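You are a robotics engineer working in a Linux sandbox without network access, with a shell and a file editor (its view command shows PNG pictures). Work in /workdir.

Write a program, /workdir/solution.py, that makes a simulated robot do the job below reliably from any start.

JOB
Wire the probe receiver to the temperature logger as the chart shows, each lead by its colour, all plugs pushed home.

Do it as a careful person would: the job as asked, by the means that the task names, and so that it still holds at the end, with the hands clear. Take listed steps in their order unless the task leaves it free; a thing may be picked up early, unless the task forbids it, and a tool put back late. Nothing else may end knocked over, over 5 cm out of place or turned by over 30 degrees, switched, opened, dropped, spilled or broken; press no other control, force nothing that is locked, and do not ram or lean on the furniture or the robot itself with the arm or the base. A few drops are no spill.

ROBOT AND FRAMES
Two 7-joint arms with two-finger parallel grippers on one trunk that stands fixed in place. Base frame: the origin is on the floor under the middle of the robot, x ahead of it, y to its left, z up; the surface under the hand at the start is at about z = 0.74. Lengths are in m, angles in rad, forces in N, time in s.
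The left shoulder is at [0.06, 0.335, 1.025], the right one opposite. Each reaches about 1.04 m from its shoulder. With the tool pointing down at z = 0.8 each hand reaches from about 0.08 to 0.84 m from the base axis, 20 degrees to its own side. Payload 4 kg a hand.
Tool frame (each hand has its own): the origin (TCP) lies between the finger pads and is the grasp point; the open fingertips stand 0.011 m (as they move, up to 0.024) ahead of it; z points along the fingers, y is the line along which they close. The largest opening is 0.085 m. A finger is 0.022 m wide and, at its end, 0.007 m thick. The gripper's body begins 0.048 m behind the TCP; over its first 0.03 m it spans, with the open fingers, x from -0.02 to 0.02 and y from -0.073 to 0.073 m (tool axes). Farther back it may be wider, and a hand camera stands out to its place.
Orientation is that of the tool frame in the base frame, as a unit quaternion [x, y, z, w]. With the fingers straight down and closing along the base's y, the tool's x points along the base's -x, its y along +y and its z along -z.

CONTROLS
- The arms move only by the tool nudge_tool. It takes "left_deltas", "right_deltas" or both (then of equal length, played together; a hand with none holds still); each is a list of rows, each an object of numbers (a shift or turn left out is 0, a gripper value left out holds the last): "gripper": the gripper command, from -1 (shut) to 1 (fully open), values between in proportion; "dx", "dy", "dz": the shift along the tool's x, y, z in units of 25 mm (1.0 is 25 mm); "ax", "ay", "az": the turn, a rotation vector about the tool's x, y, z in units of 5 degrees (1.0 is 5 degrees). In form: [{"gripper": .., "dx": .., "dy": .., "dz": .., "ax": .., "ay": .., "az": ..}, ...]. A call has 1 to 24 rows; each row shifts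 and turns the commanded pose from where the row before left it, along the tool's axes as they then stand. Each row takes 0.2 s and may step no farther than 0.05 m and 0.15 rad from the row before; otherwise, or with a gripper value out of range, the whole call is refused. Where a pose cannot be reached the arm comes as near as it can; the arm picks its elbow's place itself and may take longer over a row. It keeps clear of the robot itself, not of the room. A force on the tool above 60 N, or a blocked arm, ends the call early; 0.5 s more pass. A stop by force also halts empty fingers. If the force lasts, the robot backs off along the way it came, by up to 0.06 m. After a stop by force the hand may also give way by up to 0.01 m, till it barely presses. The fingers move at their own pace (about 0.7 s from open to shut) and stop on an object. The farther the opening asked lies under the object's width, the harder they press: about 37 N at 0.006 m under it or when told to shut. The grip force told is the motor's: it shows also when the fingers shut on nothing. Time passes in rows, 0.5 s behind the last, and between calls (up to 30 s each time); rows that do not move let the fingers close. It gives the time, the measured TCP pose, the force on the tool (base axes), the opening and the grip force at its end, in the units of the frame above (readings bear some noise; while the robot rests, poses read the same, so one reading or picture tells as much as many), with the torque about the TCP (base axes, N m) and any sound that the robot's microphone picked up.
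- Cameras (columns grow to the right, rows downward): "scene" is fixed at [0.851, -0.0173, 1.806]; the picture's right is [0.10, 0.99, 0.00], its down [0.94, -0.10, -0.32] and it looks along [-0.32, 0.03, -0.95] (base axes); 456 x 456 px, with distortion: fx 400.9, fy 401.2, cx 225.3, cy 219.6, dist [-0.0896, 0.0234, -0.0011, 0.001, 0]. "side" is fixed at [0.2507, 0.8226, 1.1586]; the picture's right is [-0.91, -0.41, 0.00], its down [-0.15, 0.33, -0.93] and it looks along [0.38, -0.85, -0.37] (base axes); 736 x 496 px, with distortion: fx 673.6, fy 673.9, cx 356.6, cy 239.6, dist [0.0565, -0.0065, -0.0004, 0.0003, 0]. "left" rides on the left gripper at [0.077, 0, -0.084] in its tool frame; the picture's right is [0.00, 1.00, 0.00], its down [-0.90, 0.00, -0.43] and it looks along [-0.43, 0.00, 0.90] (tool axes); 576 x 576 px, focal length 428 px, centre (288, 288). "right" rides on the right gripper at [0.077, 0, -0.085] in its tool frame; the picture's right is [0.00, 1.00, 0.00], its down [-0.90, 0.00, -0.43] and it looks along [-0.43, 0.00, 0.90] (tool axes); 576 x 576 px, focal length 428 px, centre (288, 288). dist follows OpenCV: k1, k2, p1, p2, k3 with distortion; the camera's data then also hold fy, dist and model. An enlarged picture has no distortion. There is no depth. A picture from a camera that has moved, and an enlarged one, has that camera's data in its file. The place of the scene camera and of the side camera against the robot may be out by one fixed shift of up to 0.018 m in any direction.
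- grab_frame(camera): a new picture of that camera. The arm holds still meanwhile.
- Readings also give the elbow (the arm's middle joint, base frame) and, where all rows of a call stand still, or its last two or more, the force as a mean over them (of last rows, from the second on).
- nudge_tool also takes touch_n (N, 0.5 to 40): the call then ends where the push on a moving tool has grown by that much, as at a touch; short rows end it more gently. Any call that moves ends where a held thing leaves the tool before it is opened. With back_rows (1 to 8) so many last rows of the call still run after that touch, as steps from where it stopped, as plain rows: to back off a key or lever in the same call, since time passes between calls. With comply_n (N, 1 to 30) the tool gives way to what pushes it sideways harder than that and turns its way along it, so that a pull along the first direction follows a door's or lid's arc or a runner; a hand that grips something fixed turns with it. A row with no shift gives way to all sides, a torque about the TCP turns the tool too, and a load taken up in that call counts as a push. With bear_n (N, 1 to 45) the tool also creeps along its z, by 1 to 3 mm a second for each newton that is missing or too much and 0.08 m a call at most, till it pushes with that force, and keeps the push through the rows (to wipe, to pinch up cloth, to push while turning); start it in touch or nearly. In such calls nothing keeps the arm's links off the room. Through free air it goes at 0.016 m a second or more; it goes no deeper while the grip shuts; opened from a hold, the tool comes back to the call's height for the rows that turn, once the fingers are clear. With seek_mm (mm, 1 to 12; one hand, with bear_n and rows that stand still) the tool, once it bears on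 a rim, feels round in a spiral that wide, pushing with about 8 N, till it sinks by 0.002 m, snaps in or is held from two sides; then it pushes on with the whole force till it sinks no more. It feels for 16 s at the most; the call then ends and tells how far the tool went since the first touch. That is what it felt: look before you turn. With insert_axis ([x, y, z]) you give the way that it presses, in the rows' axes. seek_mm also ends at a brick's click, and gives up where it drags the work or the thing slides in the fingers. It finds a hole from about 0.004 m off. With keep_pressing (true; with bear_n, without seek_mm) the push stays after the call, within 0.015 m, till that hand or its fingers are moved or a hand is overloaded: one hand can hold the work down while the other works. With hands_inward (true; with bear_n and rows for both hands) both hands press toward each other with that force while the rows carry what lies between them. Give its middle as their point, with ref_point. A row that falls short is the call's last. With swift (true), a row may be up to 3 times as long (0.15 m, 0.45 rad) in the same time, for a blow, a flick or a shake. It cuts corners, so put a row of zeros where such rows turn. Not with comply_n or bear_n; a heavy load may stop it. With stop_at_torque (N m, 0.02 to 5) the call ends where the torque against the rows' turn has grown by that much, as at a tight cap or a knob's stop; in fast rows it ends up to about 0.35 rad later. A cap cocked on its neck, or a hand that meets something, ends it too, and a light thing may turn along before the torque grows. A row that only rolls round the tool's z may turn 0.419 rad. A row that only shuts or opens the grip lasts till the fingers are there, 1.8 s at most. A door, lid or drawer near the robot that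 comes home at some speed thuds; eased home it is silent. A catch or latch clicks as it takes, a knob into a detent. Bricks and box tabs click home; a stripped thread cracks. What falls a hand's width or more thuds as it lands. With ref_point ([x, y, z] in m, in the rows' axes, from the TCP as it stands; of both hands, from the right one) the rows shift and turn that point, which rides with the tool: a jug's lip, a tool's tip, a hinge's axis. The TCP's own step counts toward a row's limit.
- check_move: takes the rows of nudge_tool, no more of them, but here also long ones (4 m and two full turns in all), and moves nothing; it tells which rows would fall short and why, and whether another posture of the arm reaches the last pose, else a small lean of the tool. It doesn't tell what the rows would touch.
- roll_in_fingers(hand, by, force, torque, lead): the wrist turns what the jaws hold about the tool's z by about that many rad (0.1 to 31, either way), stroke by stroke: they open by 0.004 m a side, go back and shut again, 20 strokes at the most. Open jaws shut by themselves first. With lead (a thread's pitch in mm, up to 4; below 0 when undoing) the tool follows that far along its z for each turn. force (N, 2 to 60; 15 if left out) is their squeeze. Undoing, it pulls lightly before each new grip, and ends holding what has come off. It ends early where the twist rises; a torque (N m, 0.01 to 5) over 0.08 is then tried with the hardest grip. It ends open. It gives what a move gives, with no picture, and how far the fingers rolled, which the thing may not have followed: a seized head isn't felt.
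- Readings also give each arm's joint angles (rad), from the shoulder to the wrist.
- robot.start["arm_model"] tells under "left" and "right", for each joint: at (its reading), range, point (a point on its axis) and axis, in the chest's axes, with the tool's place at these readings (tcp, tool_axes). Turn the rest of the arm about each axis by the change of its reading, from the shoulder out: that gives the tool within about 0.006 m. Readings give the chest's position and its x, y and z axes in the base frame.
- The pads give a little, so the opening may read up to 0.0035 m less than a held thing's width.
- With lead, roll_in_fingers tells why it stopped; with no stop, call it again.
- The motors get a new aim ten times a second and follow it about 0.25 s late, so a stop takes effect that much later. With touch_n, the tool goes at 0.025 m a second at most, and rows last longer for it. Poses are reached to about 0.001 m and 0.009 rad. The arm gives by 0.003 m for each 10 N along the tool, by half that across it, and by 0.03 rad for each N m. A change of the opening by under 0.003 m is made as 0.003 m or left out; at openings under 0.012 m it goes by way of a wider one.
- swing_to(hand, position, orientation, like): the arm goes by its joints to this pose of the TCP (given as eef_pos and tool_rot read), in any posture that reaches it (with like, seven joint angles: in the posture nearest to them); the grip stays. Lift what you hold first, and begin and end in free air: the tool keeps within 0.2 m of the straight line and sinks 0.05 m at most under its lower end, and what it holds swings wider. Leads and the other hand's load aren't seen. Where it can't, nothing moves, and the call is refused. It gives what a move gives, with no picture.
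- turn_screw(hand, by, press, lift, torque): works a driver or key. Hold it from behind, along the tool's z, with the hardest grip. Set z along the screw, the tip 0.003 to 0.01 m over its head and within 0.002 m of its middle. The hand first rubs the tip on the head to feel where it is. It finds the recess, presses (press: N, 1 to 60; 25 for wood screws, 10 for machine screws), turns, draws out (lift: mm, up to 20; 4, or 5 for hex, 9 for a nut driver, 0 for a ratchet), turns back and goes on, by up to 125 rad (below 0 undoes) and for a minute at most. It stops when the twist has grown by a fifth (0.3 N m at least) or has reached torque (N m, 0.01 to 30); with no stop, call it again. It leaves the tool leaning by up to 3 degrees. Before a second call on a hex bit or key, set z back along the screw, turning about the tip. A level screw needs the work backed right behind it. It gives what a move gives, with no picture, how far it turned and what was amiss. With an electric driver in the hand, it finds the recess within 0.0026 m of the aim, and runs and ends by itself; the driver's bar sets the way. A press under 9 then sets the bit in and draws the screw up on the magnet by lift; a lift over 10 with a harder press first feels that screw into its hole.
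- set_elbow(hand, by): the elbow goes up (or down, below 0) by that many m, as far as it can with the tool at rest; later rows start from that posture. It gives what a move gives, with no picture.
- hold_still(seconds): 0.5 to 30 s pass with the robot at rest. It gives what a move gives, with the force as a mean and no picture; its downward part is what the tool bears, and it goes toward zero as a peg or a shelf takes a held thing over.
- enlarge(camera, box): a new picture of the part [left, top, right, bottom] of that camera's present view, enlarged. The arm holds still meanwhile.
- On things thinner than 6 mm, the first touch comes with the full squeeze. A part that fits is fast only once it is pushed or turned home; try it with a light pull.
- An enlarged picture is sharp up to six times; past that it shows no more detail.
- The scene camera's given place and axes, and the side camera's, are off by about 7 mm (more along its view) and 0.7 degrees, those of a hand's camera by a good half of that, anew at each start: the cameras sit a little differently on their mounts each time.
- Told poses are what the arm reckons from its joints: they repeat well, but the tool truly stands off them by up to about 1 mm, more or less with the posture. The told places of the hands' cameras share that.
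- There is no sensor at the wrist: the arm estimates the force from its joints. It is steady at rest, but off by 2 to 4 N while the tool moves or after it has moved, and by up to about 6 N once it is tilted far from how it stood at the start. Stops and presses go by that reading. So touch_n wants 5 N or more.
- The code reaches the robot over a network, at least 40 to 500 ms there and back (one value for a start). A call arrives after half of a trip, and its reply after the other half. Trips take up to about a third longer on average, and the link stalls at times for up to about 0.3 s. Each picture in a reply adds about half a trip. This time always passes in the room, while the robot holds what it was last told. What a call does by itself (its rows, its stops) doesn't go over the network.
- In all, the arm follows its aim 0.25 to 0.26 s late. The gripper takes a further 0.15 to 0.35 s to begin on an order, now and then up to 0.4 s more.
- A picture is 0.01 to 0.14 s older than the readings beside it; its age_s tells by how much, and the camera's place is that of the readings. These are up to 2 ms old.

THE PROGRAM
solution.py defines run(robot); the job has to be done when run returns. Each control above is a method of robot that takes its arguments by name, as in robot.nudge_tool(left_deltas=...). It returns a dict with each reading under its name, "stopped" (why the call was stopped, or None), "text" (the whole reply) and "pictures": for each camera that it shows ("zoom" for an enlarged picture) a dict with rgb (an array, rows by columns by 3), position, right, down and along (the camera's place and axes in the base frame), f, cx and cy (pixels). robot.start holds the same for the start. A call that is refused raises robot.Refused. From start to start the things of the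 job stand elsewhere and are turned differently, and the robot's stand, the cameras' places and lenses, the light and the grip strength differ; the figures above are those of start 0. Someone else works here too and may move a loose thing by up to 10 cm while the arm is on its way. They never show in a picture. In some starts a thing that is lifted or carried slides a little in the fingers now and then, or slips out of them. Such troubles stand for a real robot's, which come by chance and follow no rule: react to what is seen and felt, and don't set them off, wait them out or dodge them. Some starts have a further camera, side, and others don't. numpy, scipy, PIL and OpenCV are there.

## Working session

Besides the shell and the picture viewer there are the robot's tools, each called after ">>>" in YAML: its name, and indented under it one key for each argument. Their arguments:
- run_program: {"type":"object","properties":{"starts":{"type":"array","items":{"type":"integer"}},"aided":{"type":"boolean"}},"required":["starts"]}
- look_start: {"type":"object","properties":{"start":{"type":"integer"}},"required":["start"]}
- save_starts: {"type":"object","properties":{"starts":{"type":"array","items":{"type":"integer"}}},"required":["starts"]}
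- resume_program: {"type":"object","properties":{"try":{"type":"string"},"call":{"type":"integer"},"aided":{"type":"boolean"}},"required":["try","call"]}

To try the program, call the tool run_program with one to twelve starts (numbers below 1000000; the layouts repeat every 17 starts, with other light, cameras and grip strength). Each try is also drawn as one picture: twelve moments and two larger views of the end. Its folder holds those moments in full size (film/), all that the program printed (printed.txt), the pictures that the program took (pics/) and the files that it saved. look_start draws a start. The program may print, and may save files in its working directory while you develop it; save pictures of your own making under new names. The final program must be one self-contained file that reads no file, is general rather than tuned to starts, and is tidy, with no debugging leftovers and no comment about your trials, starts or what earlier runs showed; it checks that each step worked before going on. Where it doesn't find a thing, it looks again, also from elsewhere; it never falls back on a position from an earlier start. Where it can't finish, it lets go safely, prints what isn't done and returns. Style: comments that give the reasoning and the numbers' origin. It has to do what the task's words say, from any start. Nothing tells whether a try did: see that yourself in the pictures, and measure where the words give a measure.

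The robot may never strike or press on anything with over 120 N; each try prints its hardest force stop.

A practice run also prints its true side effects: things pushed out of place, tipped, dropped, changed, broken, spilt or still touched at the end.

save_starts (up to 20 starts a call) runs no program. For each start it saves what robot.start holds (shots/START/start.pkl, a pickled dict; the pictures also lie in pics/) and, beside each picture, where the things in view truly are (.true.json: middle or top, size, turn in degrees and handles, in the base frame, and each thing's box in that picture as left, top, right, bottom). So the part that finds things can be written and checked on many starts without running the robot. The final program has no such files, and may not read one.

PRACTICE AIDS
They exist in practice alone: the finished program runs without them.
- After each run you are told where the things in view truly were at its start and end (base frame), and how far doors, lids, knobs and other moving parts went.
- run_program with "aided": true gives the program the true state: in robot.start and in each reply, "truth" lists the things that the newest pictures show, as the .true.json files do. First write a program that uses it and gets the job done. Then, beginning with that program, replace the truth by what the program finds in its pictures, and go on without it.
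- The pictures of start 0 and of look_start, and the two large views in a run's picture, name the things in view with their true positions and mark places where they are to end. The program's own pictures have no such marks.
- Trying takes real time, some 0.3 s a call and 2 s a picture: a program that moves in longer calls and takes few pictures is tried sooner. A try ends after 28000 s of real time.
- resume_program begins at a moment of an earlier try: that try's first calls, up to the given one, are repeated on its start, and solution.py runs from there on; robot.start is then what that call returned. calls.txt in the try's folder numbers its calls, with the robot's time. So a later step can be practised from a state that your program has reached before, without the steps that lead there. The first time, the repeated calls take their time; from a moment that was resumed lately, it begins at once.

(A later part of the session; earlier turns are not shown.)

>>> run_program:
  starts: [454203,702799,62564,902808,483284,750782,43363,131153,17711,310912,899647,553513]

```text
start 454203: the program ran to its end; ended at 1100 s after 530 calls; force stops 0; side effects: none; picture: runs/056_start454203/film.png
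truly, at the start (base frame, m): red lead middle [0.785, -0.387, 0.742]; red plug middle [0.932, -0.424, 0.747], turned -104.0 degrees; red plug middle [0.638, -0.35, 0.747], turned -104.0 degrees; orange lead middle [0.594, 0.16, 0.742]; orange plug middle [0.744, 0.139, 0.747], turned -98.0 degrees; orange plug middle [0.444, 0.181, 0.747], turned -98.0 degrees; purple lead middle [0.599, 0.309, 0.742]; purple plug middle [0.743, 0.262, 0.747], turned -108.0 degrees; purple plug middle [0.455, 0.355, 0.747], turned -108.0 degrees; blue lead middle [0.632, -0.294, 0.742]; blue plug middle [0.781, -0.317, 0.747], turned -99.0 degrees; blue plug middle [0.482, -0.271, 0.747], turned -99.0 degrees; white lead middle [0.802, 0.318, 0.742]; white plug middle [0.951, 0.295, 0.747], turned -99.0 degrees; white plug middle [0.652, 0.342, 0.747], turned -99.0 degrees; yellow lead middle [0.575, 0.226, 0.742]
truly, at the end (base frame, m): red lead middle [0.702, -0.011, 0.857]; red plug middle [0.613, -0.02, 0.793], turned 91.0 degrees; red plug middle [0.727, 0.014, 0.793], turned 175.0 degrees; orange lead middle [0.702, 0.019, 0.853]; orange plug middle [0.612, 0.018, 0.793], turned 180.0 degrees; orange plug middle [0.724, -0.024, 0.793], turned -5.0 degrees; purple lead middle [0.652, -0.122, 0.869]; purple plug middle [0.721, -0.062, 0.793], turned 0.0 degrees; purple plug middle [0.614, -0.134, 0.793], turned -179.0 degrees; blue lead middle [0.681, -0.1, 0.851]; blue plug middle [0.613, -0.058, 0.793], turned 89.0 degrees; blue plug middle [0.718, -0.1, 0.793], turned 89.0 degrees; white lead middle [0.693, -0.113, 0.826]; white plug middle [0.613, -0.096, 0.793], turned 175.0 degrees; white plug middle [0.716, -0.138, 0.793], turned 1.0 degrees; yellow lead middle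 [0.67, -0.166, 0.859]
All leads are wired as the chart shows.

start 702799: the program ran to its end; ended at 973 s after 539 calls; force stops 0; side effects: none; picture: runs/056_start702799/film.png
truly, at the start (base frame, m): red lead middle [0.774, -0.258, 0.742]; red plug middle [0.918, -0.304, 0.747], turned -108.0 degrees; red plug middle [0.629, -0.212, 0.747], turned -108.0 degrees; orange lead middle [0.557, 0.225, 0.744]; orange plug middle [0.71, 0.232, 0.747], turned -90.0 degrees; orange plug middle [0.406, 0.228, 0.747], turned -89.0 degrees; purple lead middle [0.664, 0.291, 0.742]; purple plug middle [0.815, 0.298, 0.747], turned -87.0 degrees; purple plug middle [0.512, 0.284, 0.747], turned -87.0 degrees; blue lead middle [0.597, -0.254, 0.742]; blue plug middle [0.748, -0.262, 0.747], turned -93.0 degrees; blue plug middle [0.445, -0.246, 0.747], turned -93.0 degrees; white lead middle [0.576, 0.383, 0.742]; white plug middle [0.725, 0.358, 0.747], turned -99.0 degrees; white plug middle [0.427, 0.408, 0.747], turned -99.0 degrees; yellow lead middle [0.661, 0.215, 0.742]
truly, at the end (base frame, m): red lead middle [0.65, 0.037, 0.847]; red plug middle [0.668, 0.08, 0.793], turned 0.0 degrees; red plug middle [0.56, 0.033, 0.793], turned -89.0 degrees; orange lead middle [0.584, 0.051, 0.865]; orange plug middle [0.668, 0.042, 0.793], turned -1.0 degrees; orange plug middle [0.559, 0.071, 0.793], turned -179.0 degrees; purple lead middle [0.6, -0.063, 0.866]; purple plug middle [0.668, 0.004, 0.793], turned -1.0 degrees; purple plug middle [0.563, -0.081, 0.793], turned -177.0 degrees; blue lead middle [0.634, -0.042, 0.849]; blue plug middle [0.561, -0.005, 0.793], turned 89.0 degrees; blue plug middle [0.668, -0.034, 0.793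], turned 90.0 degrees; white lead middle [0.582, -0.075, 0.862]; white plug middle [0.669, -0.072, 0.793], turned -2.0 degrees; white plug middle [0.562, -0.043, 0.793], turned 179.0 degrees; yellow lead middle [0.594, -0.158, 0.866]
All leads are wired as the chart shows.

start 62564: the program ran to its end; ended at 1060 s after 537 calls; force stops 0; side effects: none; picture: runs/056_start62564/film.png
truly, at the start (base frame, m): red lead middle [0.636, -0.282, 0.744]; red plug middle [0.782, -0.234, 0.747], turned -77.0 degrees; red plug middle [0.493, -0.338, 0.747], turned -70.0 degrees; orange lead middle [0.711, 0.29, 0.742]; orange plug middle [0.862, 0.307, 0.747], turned -84.0 degrees; orange plug middle [0.561, 0.274, 0.747], turned -84.0 degrees; purple lead middle [0.779, 0.378, 0.742]; purple plug middle [0.928, 0.354, 0.747], turned -99.0 degrees; purple plug middle [0.629, 0.402, 0.747], turned -99.0 degrees; blue lead middle [0.629, -0.173, 0.742]; blue plug middle [0.78, -0.17, 0.747], turned -89.0 degrees; blue plug middle [0.477, -0.175, 0.747], turned -89.0 degrees; white lead middle [0.697, 0.48, 0.742]; white plug middle [0.84, 0.53, 0.747], turned -71.0 degrees; white plug middle [0.554, 0.43, 0.747], turned -71.0 degrees; yellow lead middle [0.576, 0.339, 0.742]
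truly, at the end (base frame, m): red lead middle [0.704, 0.155, 0.858]; red plug middle [0.621, 0.141, 0.793], turned 91.0 degrees; red plug middle [0.722, 0.173, 0.793], turned -177.0 degrees; orange lead middle [0.698, 0.174, 0.844]; orange plug middle [0.619, 0.179, 0.793], turned -178.0 degrees; orange plug middle [0.723, 0.135, 0.793], turned 0.0 degrees; purple lead middle [0.658, 0.033, 0.864]; purple plug middle [0.724, 0.097, 0.793], turned 1.0 degrees; purple plug middle [0.624, 0.027, 0.793], turned -178.0 degrees; blue lead middle [0.695, 0.04, 0.845]; blue plug middle [0.725, 0.059, 0.793], turned 0.0 degrees; blue plug middle [0.621, 0.103, 0.793], turned -178.0 degrees; white lead middle [0.65, 0.04, 0.87]; white plug middle [0.726, 0.021, 0.793], turned -2.0 degrees; white plug middle [0.623, 0.065, 0.793], turned 95.0 degrees; yellow lead middle [0.656, -0.059, 0.868]
All leads are wired as the chart shows.

start 902808: the program ran to its end; ended at 1026 s after 553 calls; force stops 0; side effects: none; picture: runs/056_start902808/film.png
truly, at the start (base frame, m): red lead middle [0.699, -0.272, 0.742]; red plug middle [0.84, -0.325, 0.747], turned -110.0 degrees; red plug middle [0.557, -0.219, 0.747], turned -111.0 degrees; orange lead middle [0.633, 0.194, 0.742]; orange plug middle [0.783, 0.208, 0.747], turned -85.0 degrees; orange plug middle [0.482, 0.18, 0.747], turned -85.0 degrees; purple lead middle [0.739, 0.255, 0.742]; purple plug middle [0.89, 0.257, 0.747], turned -89.0 degrees; purple plug middle [0.587, 0.254, 0.747], turned -89.0 degrees; blue lead middle [0.592, -0.248, 0.744]; blue plug middle [0.738, -0.211, 0.747], turned -74.0 degrees; blue plug middle [0.443, -0.281, 0.747], turned -77.0 degrees; white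 lead middle [0.736, 0.372, 0.742]; white plug middle [0.878, 0.322, 0.747], turned -109.0 degrees; white plug middle [0.592, 0.423, 0.747], turned -109.0 degrees; yellow lead middle [0.544, 0.281, 0.742]
truly, at the end (base frame, m): red lead middle [0.643, 0.066, 0.859]; red plug middle [0.561, 0.051, 0.793], turned 92.0 degrees; red plug middle [0.654, 0.087, 0.793], turned -174.0 degrees; orange lead middle [0.631, 0.082, 0.841]; orange plug middle [0.56, 0.089, 0.793], turned -179.0 degrees; orange plug middle [0.658, 0.049, 0.793], turned 6.0 degrees; purple lead middle [0.616, -0.007, 0.856]; purple plug middle [0.563, -0.063, 0.793], turned -180.0 degrees; purple plug middle [0.662, 0.012, 0.793], turned 94.0 degrees; blue lead middle [0.629, -0.024, 0.865]; blue plug middle [0.562, 0.013, 0.793], turned 89.0 degrees; blue plug middle [0.666, -0.026, 0.793], turned 96.0 degrees; white lead middle [0.599, -0.093, 0.833]; white plug middle [0.67, -0.064, 0.793], turned 4.0 degrees; white plug middle [0.563, -0.025, 0.793], turned -178.0 degrees; yellow lead middle [0.597, -0.145, 0.866]
All leads are wired as the chart shows.

start 483284: the program ran to its end; ended at 1016 s after 491 calls; force stops 0; side effects: none; picture: runs/056_start483284/film.png
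truly, at the start (base frame, m): red lead middle [0.597, -0.349, 0.742]; red plug middle [0.747, -0.335, 0.747], turned -85.0 degrees; red plug middle [0.446, -0.363, 0.747], turned -85.0 degrees; orange lead middle [0.58, 0.225, 0.744]; orange plug middle [0.723, 0.203, 0.747], turned -103.0 degrees; orange plug middle [0.433, 0.24, 0.747], turned -96.0 degrees; purple lead middle [0.696, 0.244, 0.742]; purple plug middle [0.837, 0.198, 0.747], turned -108.0 degrees; purple plug middle [0.557, 0.292, 0.747], turned -112.0 degrees; blue lead middle [0.547, -0.249, 0.742]; blue plug middle [0.696, -0.276, 0.747], turned -100.0 degrees; blue plug middle [0.398, -0.222, 0.747], turned -100.0 degrees; white lead middle [0.526, 0.401, 0.742]; white plug middle [0.676, 0.38, 0.747], turned -98.0 degrees; white plug middle [0.375, 0.421, 0.747], turned -98.0 degrees; yellow lead middle [0.595, 0.319, 0.742]
truly, at the end (base frame, m): red lead middle [0.642, 0.041, 0.862]; red plug middle [0.559, 0.021, 0.793], turned 90.0 degrees; red plug middle [0.664, 0.071, 0.793], turned 179.0 degrees; orange lead middle [0.596, 0.0, 0.845]; orange plug middle [0.663, 0.033, 0.793], turned -2.0 degrees; orange plug middle [0.56, 0.059, 0.793], turned -180.0 degrees; purple lead middle [0.608, -0.034, 0.849]; purple plug middle [0.559, -0.093, 0.793], turned 179.0 degrees; purple plug middle [0.662, -0.005, 0.793], turned 87.0 degrees; blue lead middle [0.628, -0.047, 0.861]; blue plug middle [0.559, -0.017, 0.793], turned 88.0 degrees; blue plug middle [0.661, -0.043, 0.793], turned 88.0 degrees; white lead middle [0.579, -0.06, 0.861]; white plug middle [0.659, -0.081, 0.793], turned -7.0 degrees; white plug middle [0.559, -0.055, 0.793], turned 92.0 degrees; yellow lead middle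 [0.593, -0.126, 0.822]
All leads are wired as the chart shows.

start 750782: the program ran to its end; ended at 1097 s after 530 calls; force stops 0; side effects: none; picture: runs/056_start750782/film.png
truly, at the start (base frame, m): red lead middle [0.63, -0.228, 0.742]; red plug middle [0.781, -0.227, 0.747], turned -89.0 degrees; red plug middle [0.478, -0.229, 0.747], turned -89.0 degrees; orange lead middle [0.579, 0.31, 0.742]; orange plug middle [0.727, 0.28, 0.747], turned -102.0 degrees; orange plug middle [0.431, 0.34, 0.747], turned -102.0 degrees; purple lead middle [0.735, 0.368, 0.742]; purple plug middle [0.886, 0.38, 0.747], turned -85.0 degrees; purple plug middle [0.584, 0.355, 0.747], turned -85.0 degrees; blue lead middle [0.577, -0.166, 0.742]; blue plug middle [0.728, -0.155, 0.747], turned -86.0 degrees; blue plug middle [0.426, -0.178, 0.747], turned -86.0 degrees; white lead middle [0.669, 0.423, 0.742]; white plug middle [0.82, 0.404, 0.747], turned -97.0 degrees; white plug middle [0.519, 0.441, 0.747], turned -97.0 degrees; yellow lead middle [0.77, 0.27, 0.742]
truly, at the end (base frame, m): red lead middle [0.635, 0.122, 0.869]; red plug middle [0.559, 0.113, 0.793], turned 94.0 degrees; red plug middle [0.671, 0.151, 0.793], turned 167.0 degrees; orange lead middle [0.596, 0.088, 0.847]; orange plug middle [0.672, 0.113, 0.793], turned 0.0 degrees; orange plug middle [0.557, 0.151, 0.793], turned -177.0 degrees; purple lead middle [0.605, 0.008, 0.864]; purple plug middle [0.672, 0.075, 0.793], turned 0.0 degrees; purple plug middle [0.567, -0.001, 0.793], turned -176.0 degrees; blue lead middle [0.643, 0.026, 0.841]; blue plug middle [0.673, 0.037, 0.793], turned -1.0 degrees; blue plug middle [0.562, 0.075, 0.793], turned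 -89.0 degrees; white lead middle [0.588, 0.006, 0.867]; white plug middle [0.674, -0.001, 0.793], turned -2.0 degrees; white plug middle [0.564, 0.037, 0.793], turned -178.0 degrees; yellow lead middle [0.625, -0.05, 0.853]
All leads are wired as the chart shows.

start 43363: the program ran to its end; ended at 1083 s after 532 calls; force stops 0; side effects: none; picture: runs/056_start43363/film.png
truly, at the start (base frame, m): red lead middle [0.53, -0.39, 0.742]; red plug middle [0.684, -0.403, 0.747], turned -91.0 degrees; red plug middle [0.381, -0.4, 0.747], turned -91.0 degrees; orange lead middle [0.584, 0.12, 0.742]; orange plug middle [0.724, 0.158, 0.747], turned -78.0 degrees; orange plug middle [0.443, 0.09, 0.747], turned -87.0 degrees; purple lead middle [0.695, 0.25, 0.743]; purple plug middle [0.846, 0.228, 0.747], turned -98.0 degrees; purple plug middle [0.545, 0.272, 0.747], turned -98.0 degrees; blue lead middle [0.581, -0.28, 0.742]; blue plug middle [0.728, -0.316, 0.747], turned -104.0 degrees; blue plug middle [0.434, -0.244, 0.747], turned -104.0 degrees; white lead middle [0.605, 0.247, 0.743]; white plug middle [0.757, 0.23, 0.747], turned -93.0 degrees; white plug middle [0.454, 0.265, 0.747], turned -96.0 degrees; yellow lead middle [0.559, 0.108, 0.743]
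truly, at the end (base frame, m): red lead middle [0.643, -0.024, 0.855]; red plug middle [0.577, 0.003, 0.793], turned 87.0 degrees; red plug middle [0.669, 0.015, 0.793], turned 88.0 degrees; orange lead middle [0.596, 0.011, 0.862]; orange plug middle [0.668, -0.022, 0.793], turned -4.0 degrees; orange plug middle [0.577, 0.041, 0.793], turned 178.0 degrees; purple lead middle [0.599, -0.112, 0.867]; purple plug middle [0.666, -0.06, 0.793], turned -3.0 degrees; purple plug middle [0.577, -0.111, 0.793], turned -180.0 degrees; blue lead middle [0.639, -0.105, 0.856]; blue plug middle [0.665, -0.098, 0.793], turned -5.0 degrees; blue plug middle [0.577, -0.035, 0.793], turned 178.0 degrees; white lead middle [0.583, -0.118, 0.861]; white plug middle [0.664, -0.136, 0.793], turned -6.0 degrees; white plug middle [0.577, -0.073, 0.793], turned 176.0 degrees; yellow lead middle [0.639, -0.154, 0.857]
All leads are wired as the chart shows.

start 131153: the program ran to its end; ended at 1105 s after 543 calls; force stops 0; side effects: none; picture: runs/056_start131153/film.png
truly, at the start (base frame, m): red lead middle [0.772, -0.289, 0.742]; red plug middle [0.923, -0.284, 0.747], turned -88.0 degrees; red plug middle [0.62, -0.294, 0.747], turned -88.0 degrees; orange lead middle [0.635, 0.141, 0.742]; orange plug middle [0.786, 0.148, 0.747], turned -87.0 degrees; orange plug middle [0.483, 0.134, 0.747], turned -87.0 degrees; purple lead middle [0.814, 0.23, 0.742]; purple plug middle [0.964, 0.211, 0.747], turned -97.0 degrees; purple plug middle [0.663, 0.25, 0.747], turned -98.0 degrees; blue lead middle [0.609, -0.224, 0.742]; blue plug middle [0.76, -0.235, 0.747], turned -94.0 degrees; blue plug middle [0.458, -0.212, 0.747], turned -95.0 degrees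; white lead middle [0.584, 0.391, 0.742]; white plug middle [0.724, 0.448, 0.747], turned -68.0 degrees; white plug middle [0.443, 0.335, 0.747], turned -68.0 degrees; yellow lead middle [0.663, 0.216, 0.742]
truly, at the end (base frame, m): red lead middle [0.675, 0.019, 0.858]; red plug middle [0.712, 0.061, 0.793], turned 0.0 degrees; red plug middle [0.603, 0.023, 0.793], turned -94.0 degrees; orange lead middle [0.652, 0.002, 0.859]; orange plug middle [0.712, 0.023, 0.793], turned -1.0 degrees; orange plug middle [0.606, 0.061, 0.793], turned 175.0 degrees; purple lead middle [0.655, -0.034, 0.85]; purple plug middle [0.594, -0.091, 0.793], turned 175.0 degrees; purple plug middle [0.712, -0.015, 0.793], turned 88.0 degrees; blue lead middle [0.681, -0.072, 0.845]; blue plug middle [0.711, -0.053, 0.793], turned -2.0 degrees; blue plug middle [0.6, -0.015, 0.793], turned 175.0 degrees; white lead middle [0.632, -0.118, 0.831]; white plug middle [0.711, -0.091, 0.793], turned -2.0 degrees; white plug middle [0.598, -0.053, 0.793], turned 176.0 degrees; yellow lead middle [0.628, -0.168, 0.866]
All leads are wired as the chart shows.

start 17711: the program ran to its end; ended at 943 s after 510 calls; force stops 0; side effects: none; picture: runs/056_start17711/film.png
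truly, at the start (base frame, m): red lead middle [0.785, -0.387, 0.742]; red plug middle [0.932, -0.424, 0.747], turned -104.0 degrees; red plug middle [0.638, -0.35, 0.747], turned -104.0 degrees; orange lead middle [0.594, 0.16, 0.742]; orange plug middle [0.744, 0.139, 0.747], turned -98.0 degrees; orange plug middle [0.444, 0.181, 0.747], turned -98.0 degrees; purple lead middle [0.599, 0.309, 0.742]; purple plug middle [0.743, 0.262, 0.747], turned -108.0 degrees; purple plug middle [0.455, 0.355, 0.747], turned -108.0 degrees; blue lead middle [0.632, -0.294, 0.742]; blue plug middle [0.781, -0.317, 0.747], turned -99.0 degrees; blue plug middle [0.482, -0.271, 0.747], turned -99.0 degrees; white lead middle [0.802, 0.318, 0.742]; white plug middle [0.951, 0.295, 0.747], turned -99.0 degrees; white plug middle [0.652, 0.342, 0.747], turned -99.0 degrees; yellow lead middle [0.575, 0.226, 0.742]
truly, at the end (base frame, m): red lead middle [0.699, -0.01, 0.861]; red plug middle [0.613, -0.02, 0.793], turned 91.0 degrees; red plug middle [0.727, 0.014, 0.793], turned 176.0 degrees; orange lead middle [0.647, -0.049, 0.833]; orange plug middle [0.724, -0.024, 0.793], turned -5.0 degrees; orange plug middle [0.613, 0.018, 0.793], turned -179.0 degrees; purple lead middle [0.651, -0.124, 0.866]; purple plug middle [0.721, -0.062, 0.793], turned 0.0 degrees; purple plug middle [0.614, -0.134, 0.793], turned -179.0 degrees; blue lead middle [0.679, -0.101, 0.847]; blue plug middle [0.613, -0.058, 0.793], turned 89.0 degrees; blue plug middle [0.718, -0.1, 0.793], turned 90.0 degrees; white lead middle [0.697, -0.11, 0.831]; white plug middle [0.613, -0.096, 0.793], turned 176.0 degrees; white plug middle [0.716, -0.138, 0.793], turned 0.0 degrees; yellow lead middle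 [0.643, -0.218, 0.869]
All leads are wired as the chart shows.

start 310912: the program ran to its end; ended at 1027 s after 502 calls; force stops 0; side effects: none; picture: runs/056_start310912/film.png
truly, at the start (base frame, m): red lead middle [0.546, -0.28, 0.742]; red plug middle [0.693, -0.244, 0.747], turned -76.0 degrees; red plug middle [0.399, -0.316, 0.747], turned -76.0 degrees; orange lead middle [0.565, 0.248, 0.742]; orange plug middle [0.713, 0.219, 0.747], turned -101.0 degrees; orange plug middle [0.416, 0.277, 0.747], turned -101.0 degrees; purple lead middle [0.669, 0.302, 0.742]; purple plug middle [0.82, 0.316, 0.747], turned -85.0 degrees; purple plug middle [0.518, 0.288, 0.747], turned -85.0 degrees; blue lead middle [0.725, -0.251, 0.742]; blue plug middle [0.874, -0.298, 0.747], turned -100.0 degrees; blue plug middle [0.575, -0.247, 0.747], turned -100.0 degrees; white lead middle [0.594, 0.4, 0.742]; white plug middle [0.738, 0.447, 0.747], turned -72.0 degrees; white plug middle [0.451, 0.352, 0.747], turned -72.0 degrees; yellow lead middle [0.741, 0.228, 0.742]
truly, at the end (base frame, m): red lead middle [0.625, 0.027, 0.865]; red plug middle [0.557, 0.034, 0.793], turned 92.0 degrees; red plug middle [0.65, 0.049, 0.793], turned 93.0 degrees; orange lead middle [0.586, -0.006, 0.832]; orange plug middle [0.653, 0.011, 0.793], turned 3.0 degrees; orange plug middle [0.556, 0.072, 0.793], turned -178.0 degrees; purple lead middle [0.588, -0.085, 0.861]; purple plug middle [0.655, -0.027, 0.793], turned 3.0 degrees; purple plug middle [0.561, -0.08, 0.793], turned -178.0 degrees; blue lead middle [0.608, -0.065, 0.809]; blue plug middle [0.658, -0.065, 0.793], turned 3.0 degrees; blue plug middle [0.559, -0.004, 0.793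], turned 178.0 degrees; white lead middle [0.576, -0.09, 0.861]; white plug middle [0.661, -0.102, 0.793], turned 0.0 degrees; white plug middle [0.56, -0.042, 0.793], turned 180.0 degrees; yellow lead middle [0.588, -0.175, 0.866]
All leads are wired as the chart shows.

start 899647: the program ran to its end; ended at 1084 s after 532 calls; force stops 0; side effects: none; picture: runs/056_start899647/film.png
truly, at the start (base frame, m): red lead middle [0.55, -0.287, 0.743]; red plug middle [0.702, -0.279, 0.747], turned -89.0 degrees; red plug middle [0.398, -0.298, 0.747], turned -86.0 degrees; orange lead middle [0.645, 0.198, 0.743]; orange plug middle [0.797, 0.189, 0.747], turned -93.0 degrees; orange plug middle [0.494, 0.206, 0.747], turned -93.0 degrees; purple lead middle [0.565, 0.333, 0.743]; purple plug middle [0.715, 0.323, 0.747], turned -94.0 degrees; purple plug middle [0.414, 0.342, 0.747], turned -93.0 degrees; blue lead middle [0.668, -0.304, 0.743]; blue plug middle [0.82, -0.297, 0.747], turned -88.0 degrees; blue plug middle [0.516, -0.31, 0.747], turned -89.0 degrees; white lead middle [0.621, 0.355, 0.743]; white plug middle [0.763, 0.407, 0.747], turned -70.0 degrees; white plug middle [0.479, 0.301, 0.747], turned -69.0 degrees; yellow lead middle [0.755, 0.203, 0.743]
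truly, at the end (base frame, m): red lead middle [0.64, 0.042, 0.858]; red plug middle [0.557, 0.033, 0.793], turned 91.0 degrees; red plug middle [0.65, 0.064, 0.793], turned 180.0 degrees; orange lead middle [0.639, 0.061, 0.856]; orange plug middle [0.555, 0.071, 0.793], turned -179.0 degrees; orange plug middle [0.65, 0.026, 0.793], turned -2.0 degrees; purple lead middle [0.615, -0.065, 0.861]; purple plug middle [0.65, -0.012, 0.793], turned 178.0 degrees; purple plug middle [0.56, -0.081, 0.793], turned 93.0 degrees; blue lead middle [0.627, -0.068, 0.847]; blue plug middle [0.649, -0.05, 0.793], turned -3.0 degrees; blue plug middle [0.558, -0.005, 0.793], turned -163.0 degrees; white lead middle [0.577, -0.068, 0.867]; white plug middle [0.649, -0.088, 0.793], turned -2.0 degrees; white plug middle [0.559, -0.043, 0.793], turned 179.0 degrees; yellow lead middle [0.606, -0.117, 0.853]
All leads are wired as the chart shows.

start 553513: the program ran to its end; ended at 998 s after 525 calls; force stops 0; side effects: none; picture: runs/056_start553513/film.png
truly, at the start (base frame, m): red lead middle [0.596, -0.342, 0.742]; red plug middle [0.746, -0.324, 0.747], turned -83.0 degrees; red plug middle [0.445, -0.36, 0.747], turned -83.0 degrees; orange lead middle [0.673, 0.194, 0.742]; orange plug middle [0.824, 0.194, 0.747], turned -89.0 degrees; orange plug middle [0.521, 0.191, 0.747], turned -88.0 degrees; purple lead middle [0.557, 0.261, 0.742]; purple plug middle [0.707, 0.235, 0.747], turned -100.0 degrees; purple plug middle [0.408, 0.286, 0.747], turned -100.0 degrees; blue lead middle [0.578, -0.213, 0.742]; blue plug middle [0.728, -0.228, 0.747], turned -96.0 degrees; blue plug middle [0.427, -0.198, 0.747], turned -96.0 degrees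; white lead middle [0.688, 0.392, 0.742]; white plug middle [0.832, 0.344, 0.747], turned -109.0 degrees; white plug middle [0.545, 0.44, 0.747], turned -109.0 degrees; yellow lead middle [0.532, 0.141, 0.743]
truly, at the end (base frame, m): red lead middle [0.627, 0.046, 0.864]; red plug middle [0.556, 0.046, 0.793], turned 93.0 degrees; red plug middle [0.654, 0.067, 0.793], turned 93.0 degrees; orange lead middle [0.63, 0.06, 0.825]; orange plug middle [0.553, 0.084, 0.793], turned -178.0 degrees; orange plug middle [0.656, 0.029, 0.793], turned 3.0 degrees; purple lead middle [0.591, -0.069, 0.863]; purple plug middle [0.659, -0.009, 0.793], turned 3.0 degrees; purple plug middle [0.562, -0.068, 0.793], turned -177.0 degrees; blue lead middle [0.629, -0.061, 0.844]; blue plug middle [0.661, -0.047, 0.793], turned 1.0 degrees; blue plug middle [0.558, 0.008, 0.793], turned -177.0 degrees; white lead middle [0.579, -0.073, 0.862]; white plug middle [0.664, -0.085, 0.793], turned 4.0 degrees; white plug middle [0.56, -0.03, 0.793], turned -179.0 degrees; yellow lead middle [0.594, -0.163, 0.866]
All leads are wired as the chart shows.
```

```bash
cd /workdir && cat endsheet.py && python endsheet.py v/e1.png 056_start454203 056_start702799 056_start62564 056_start902808 && python endsheet.py v/e2.png 056_start483284 056_start750782 056_start43363 056_start131153 && python endsheet.py v/e3.png 056_start17711 056_start310912 056_start899647 056_start553513; ls runs/056_start454203; cat runs/056_start454203/printed.txt | tail -5; cmp solution.py final.py
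```

```text
import sys,glob,os,cv2,numpy as np
from dev import sheet
def inspection(run):
    fs=sorted(glob.glob(f'runs/{run}/pics/*.png'),key=lambda f:int(os.path.basename(f).split('_')[0]))
    k=max(i for i,f in enumerate(fs) if f.endswith('_left.png'))
    return fs[k],fs[k+1:]
runs=sys.argv[2:]
ims=[]
for r in runs:
    top,views=inspection(r)
    im=cv2.imread(views[0]);im=(255*(im/255.)**0.75).astype(np.uint8)
    im=cv2.resize(im[60:440,60:520],None,fx=1.5,fy=1.5,interpolation=cv2.INTER_CUBIC)
    cv2.putText(im,r+' views %d'%len(views),(5,20),0,0.6,(0,255,255),2,cv2.LINE_AA)
    ims.append(im)
while len(ims)%2: ims.append(ims[0]*0)
cv2.imwrite(sys.argv[1],np.vstack([np.hstack(ims[i:i+2]) for i in range(0,len(ims),2)]))
calls.txt
film
film.png
pics
printed.txt
solution.py
All leads are wired as the chart shows.
```

View /workdir/v/e1.png

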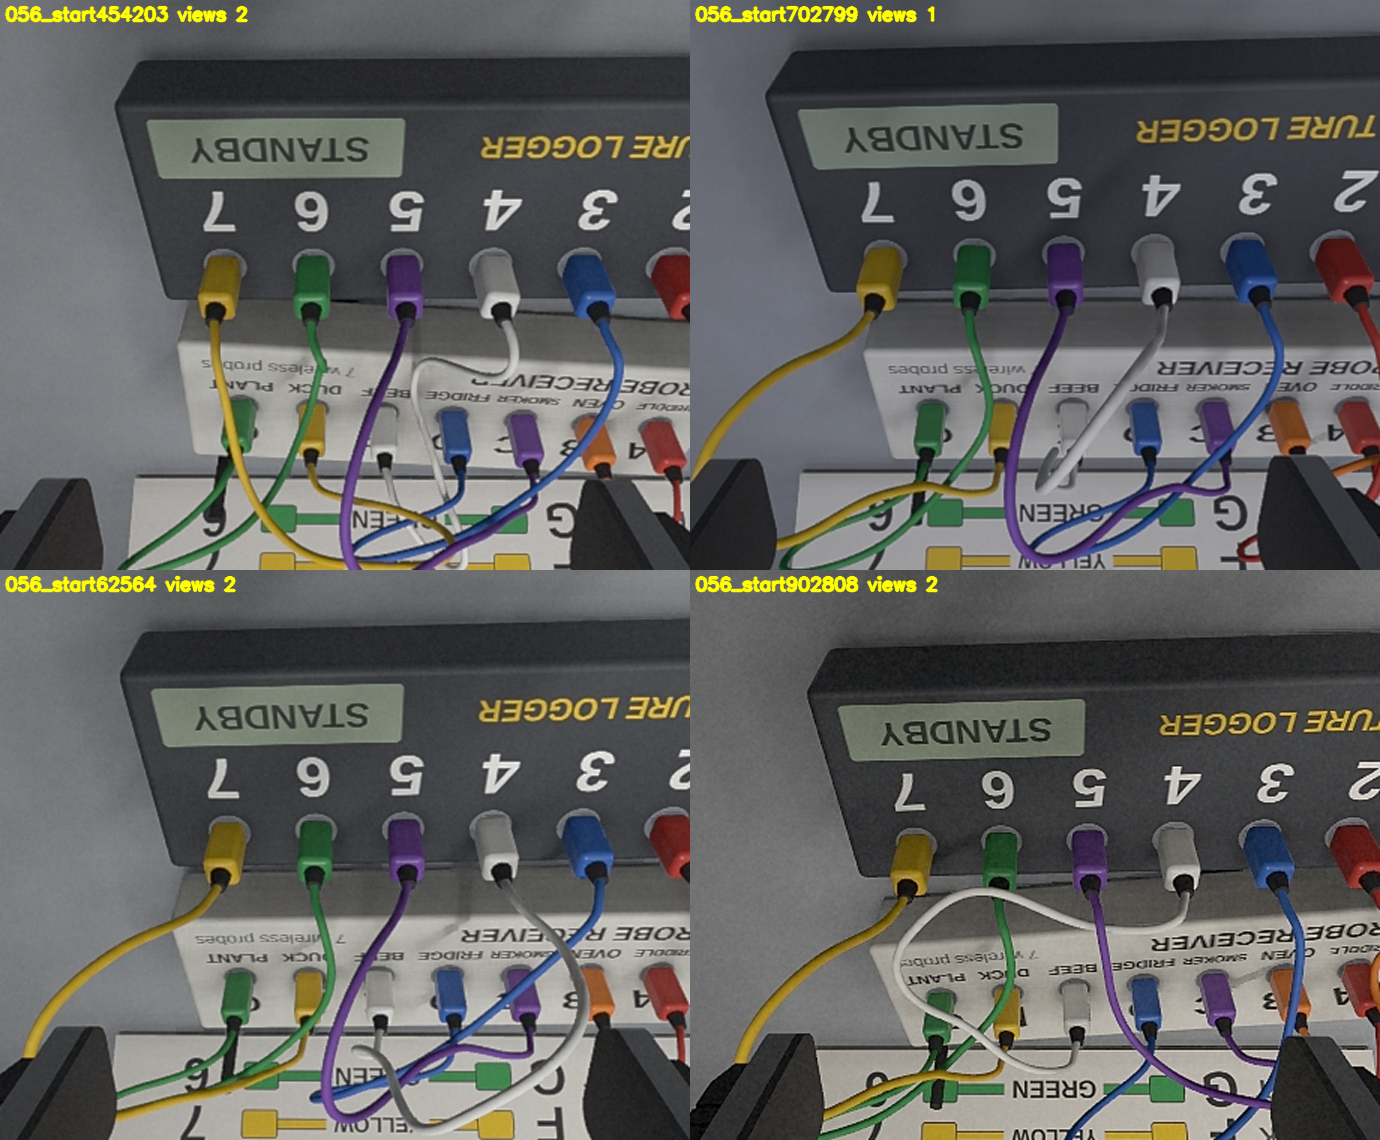

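View /workdir/v/e2.png

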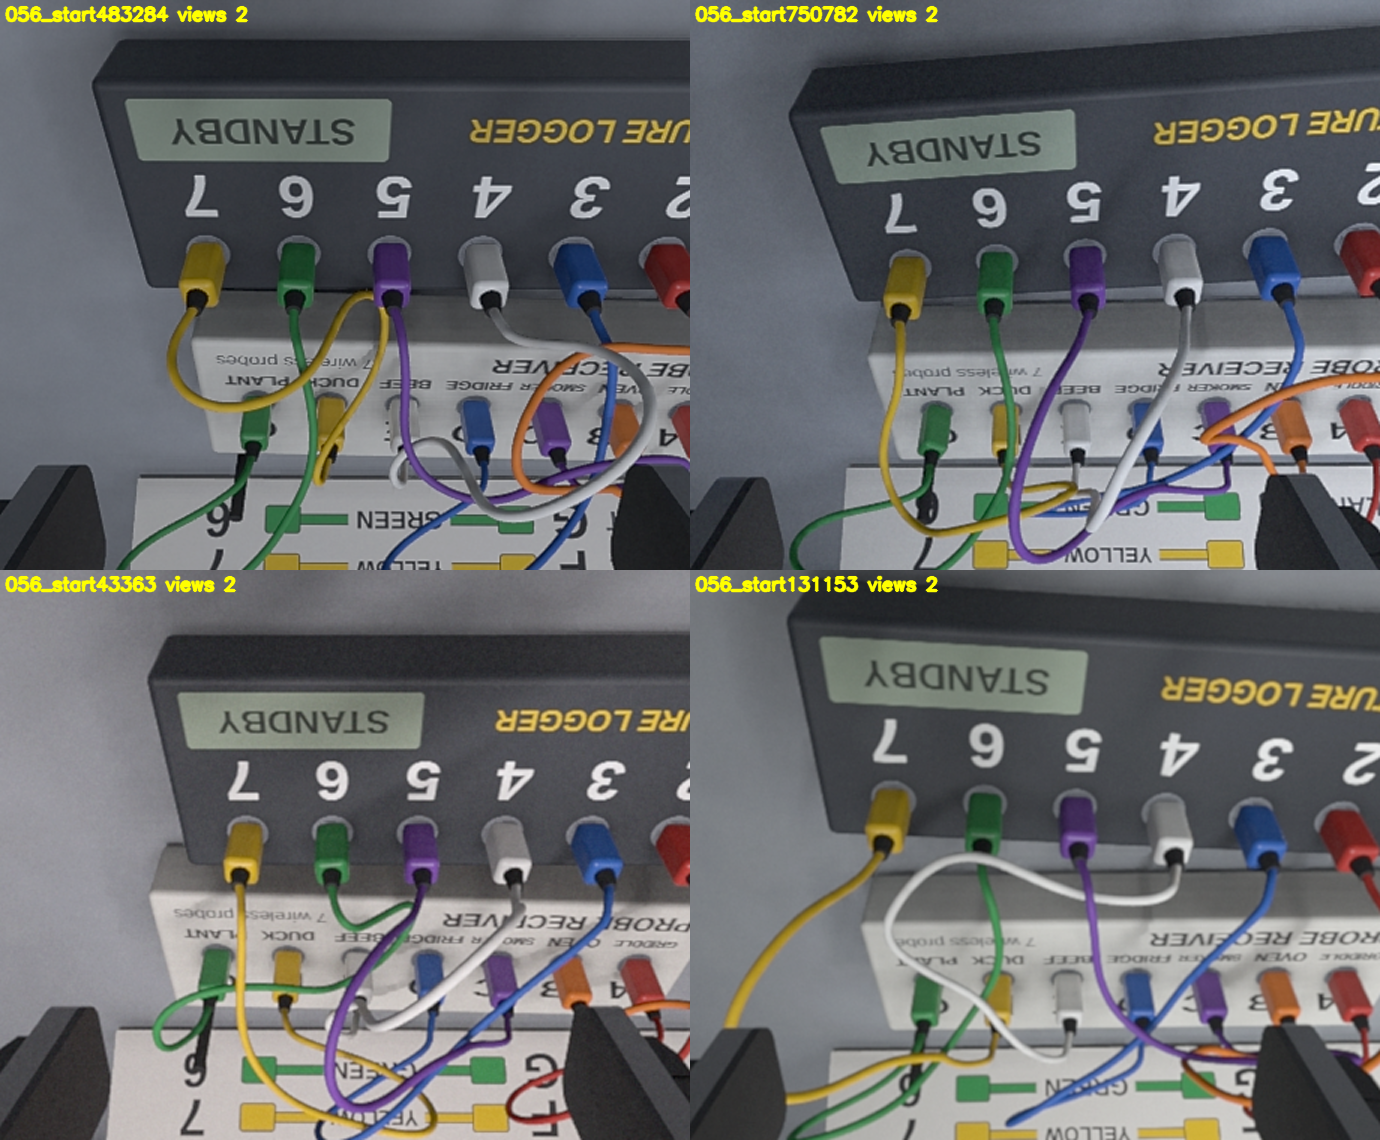

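View /workdir/v/e3.png

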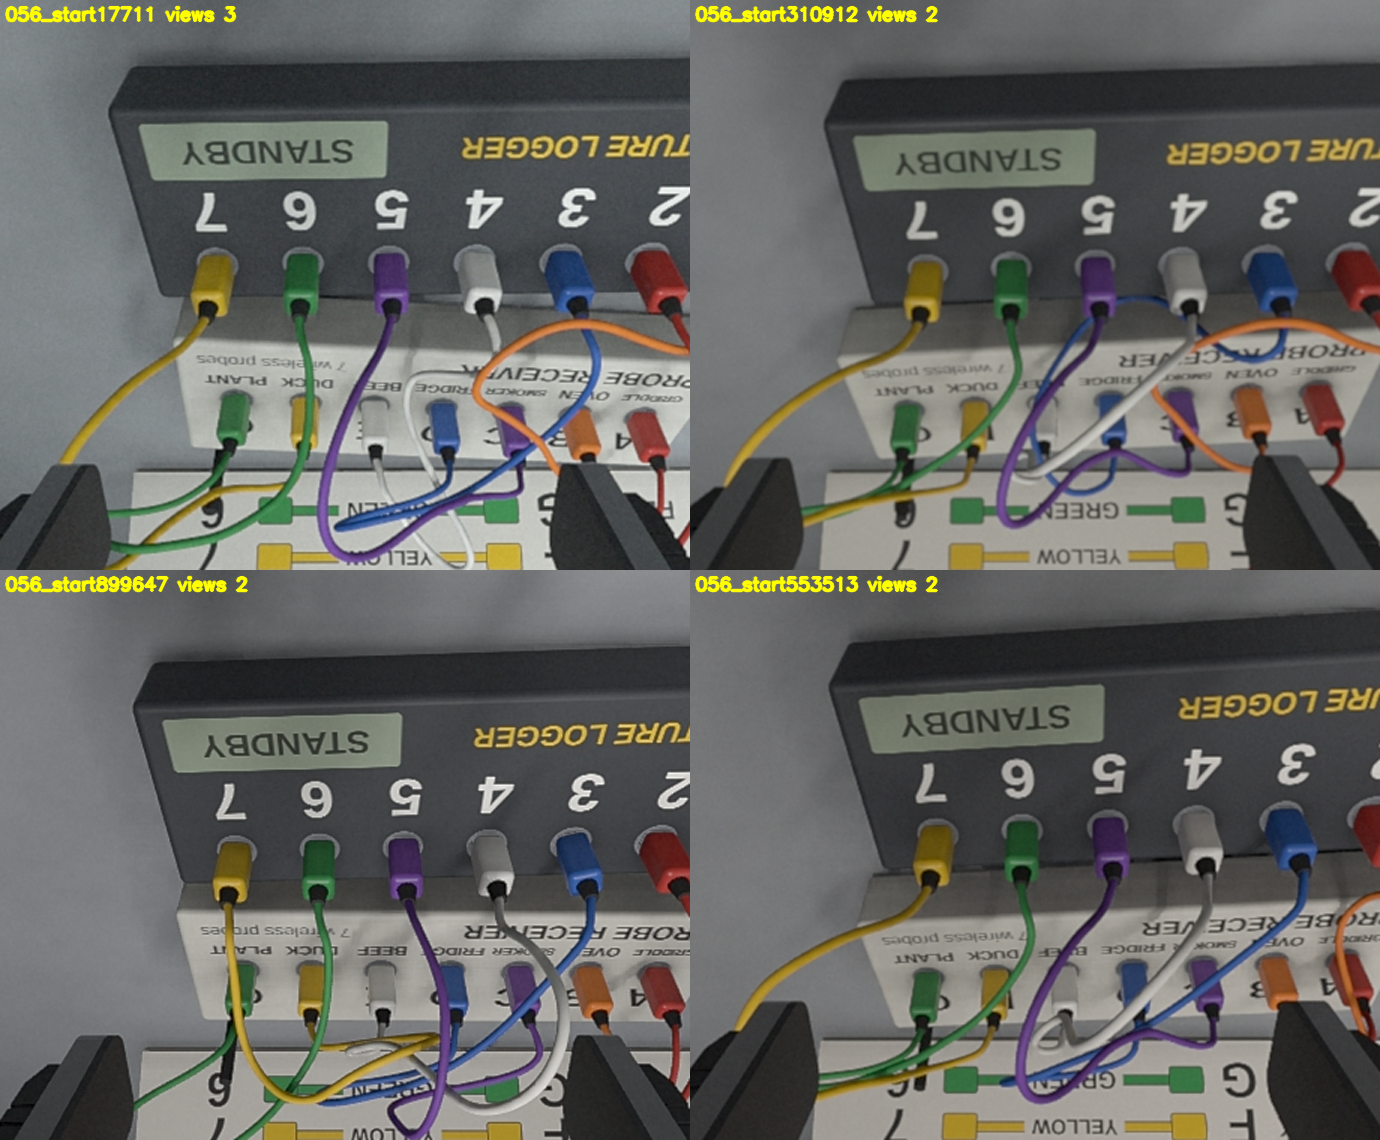

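```bash
cd /workdir && head -c 1500 runs/056_start454203/calls.txt; echo; for r in runs/056_*; do echo "$r $(wc -l < $r/calls.txt) seek=$(grep -c seek $r/calls.txt) thud=$(grep -ci thud $r/calls.txt) stop=$(grep -ci stop $r/calls.txt)"; done; python - <<'E'
import random,glob,re
used={int(re.search(r'start(\d+)',p).group(1)) for p in glob.glob('/workdir/runs/*start*')}
random.seed(20270102)
out=[]
for lay in (0,1,3,5,9,12,0,1,3,5,9,12):
    while True:
        s=random.randrange(1000,999999)
        if s%17==lay and s not in used: out.append(s);break
print(out)
E
```

```text
1 8.5 s swing_to
2 8.7 s grab_frame
3 17.3 s swing_to
4 17.6 s grab_frame
5 20.7 s nudge_tool
6 21.0 s grab_frame
7 24.8 s nudge_tool
8 25.1 s grab_frame
9 28.0 s nudge_tool
10 28.3 s grab_frame
11 32.6 s nudge_tool
12 34.6 s nudge_tool
13 35.0 s grab_frame
14 38.4 s nudge_tool
15 38.7 s grab_frame
16 42.0 s nudge_tool
17 42.3 s grab_frame
18 45.0 s nudge_tool
19 45.3 s grab_frame
20 47.4 s nudge_tool
21 47.7 s grab_frame
22 50.0 s nudge_tool
23 50.4 s grab_frame
24 54.4 s nudge_tool
25 59.3 s nudge_tool
26 59.6 s grab_frame
27 60.0 s grab_frame
28 65.5 s nudge_tool
29 65.7 s enlarge
30 68.1 s nudge_tool
31 69.9 s nudge_tool
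32 71.5 s nudge_tool
33 73.5 s nudge_tool
34 73.8 s enlarge
35 78.2 s nudge_tool
36 83.8 s nudge_tool
37 86.6 s nudge_tool
38 88.0 s nudge_tool
39 92.3 s nudge_tool
40 97.9 s nudge_tool
41 100.7 s nudge_tool
42 101.0 s enlarge
43 101.7 s enlarge
44 103.6 s nudge_tool
45 103.9 s enlarge
46 104.8 s check_move
47 106.9 s nudge_tool
48 108.5 s nudge_tool
49 110.1 s nudge_tool
50 110.4 s enlarge
51 114.0 s nudge_tool
52 117.4 s nudge_tool
53 117.7 s enlarge
54 121.0 s nudge_tool
55 121.3 s enlarge
56 125.2 s nudge_tool
57 125.5 s enlarge
58 125.9 s enlarge
59 126.4 s enlarge
60 127.0 s enlarge
61 129.2 s nudge_tool
62 131.6 s nudge_tool
63 133.6 s nudge_tool
64 136.0 s nudge_tool
65 137.9 s nudge_tool
66 139.7 s nudge_tool
67 141.5 s nudge_tool
68 142.4 s nudge_tool
69 144.2 s nudge_tool
70 146.2 s nudge_tool
71 148.5 s nudge_tool
72 148.8 s enlarge
73 153.9 s
runs/056_start131153 543 seek=0 thud=0 stop=0
runs/056_start17711 510 seek=0 thud=0 stop=0
runs/056_start310912 502 seek=0 thud=0 stop=0
runs/056_start43363 532 seek=0 thud=0 stop=0
runs/056_start454203 530 seek=0 thud=0 stop=0
runs/056_start483284 491 seek=0 thud=0 stop=0
runs/056_start553513 525 seek=0 thud=0 stop=0
runs/056_start62564 537 seek=0 thud=0 stop=0
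runs/056_start702799 539 seek=0 thud=0 stop=0
runs/056_start750782 530 seek=0 thud=0 stop=0
runs/056_start899647 532 seek=0 thud=0 stop=0
runs/056_start902808 553 seek=0 thud=0 stop=0
[919241, 553776, 810121, 410623, 509958, 32839, 731663, 370550, 273822, 873618, 220703, 826433]
```

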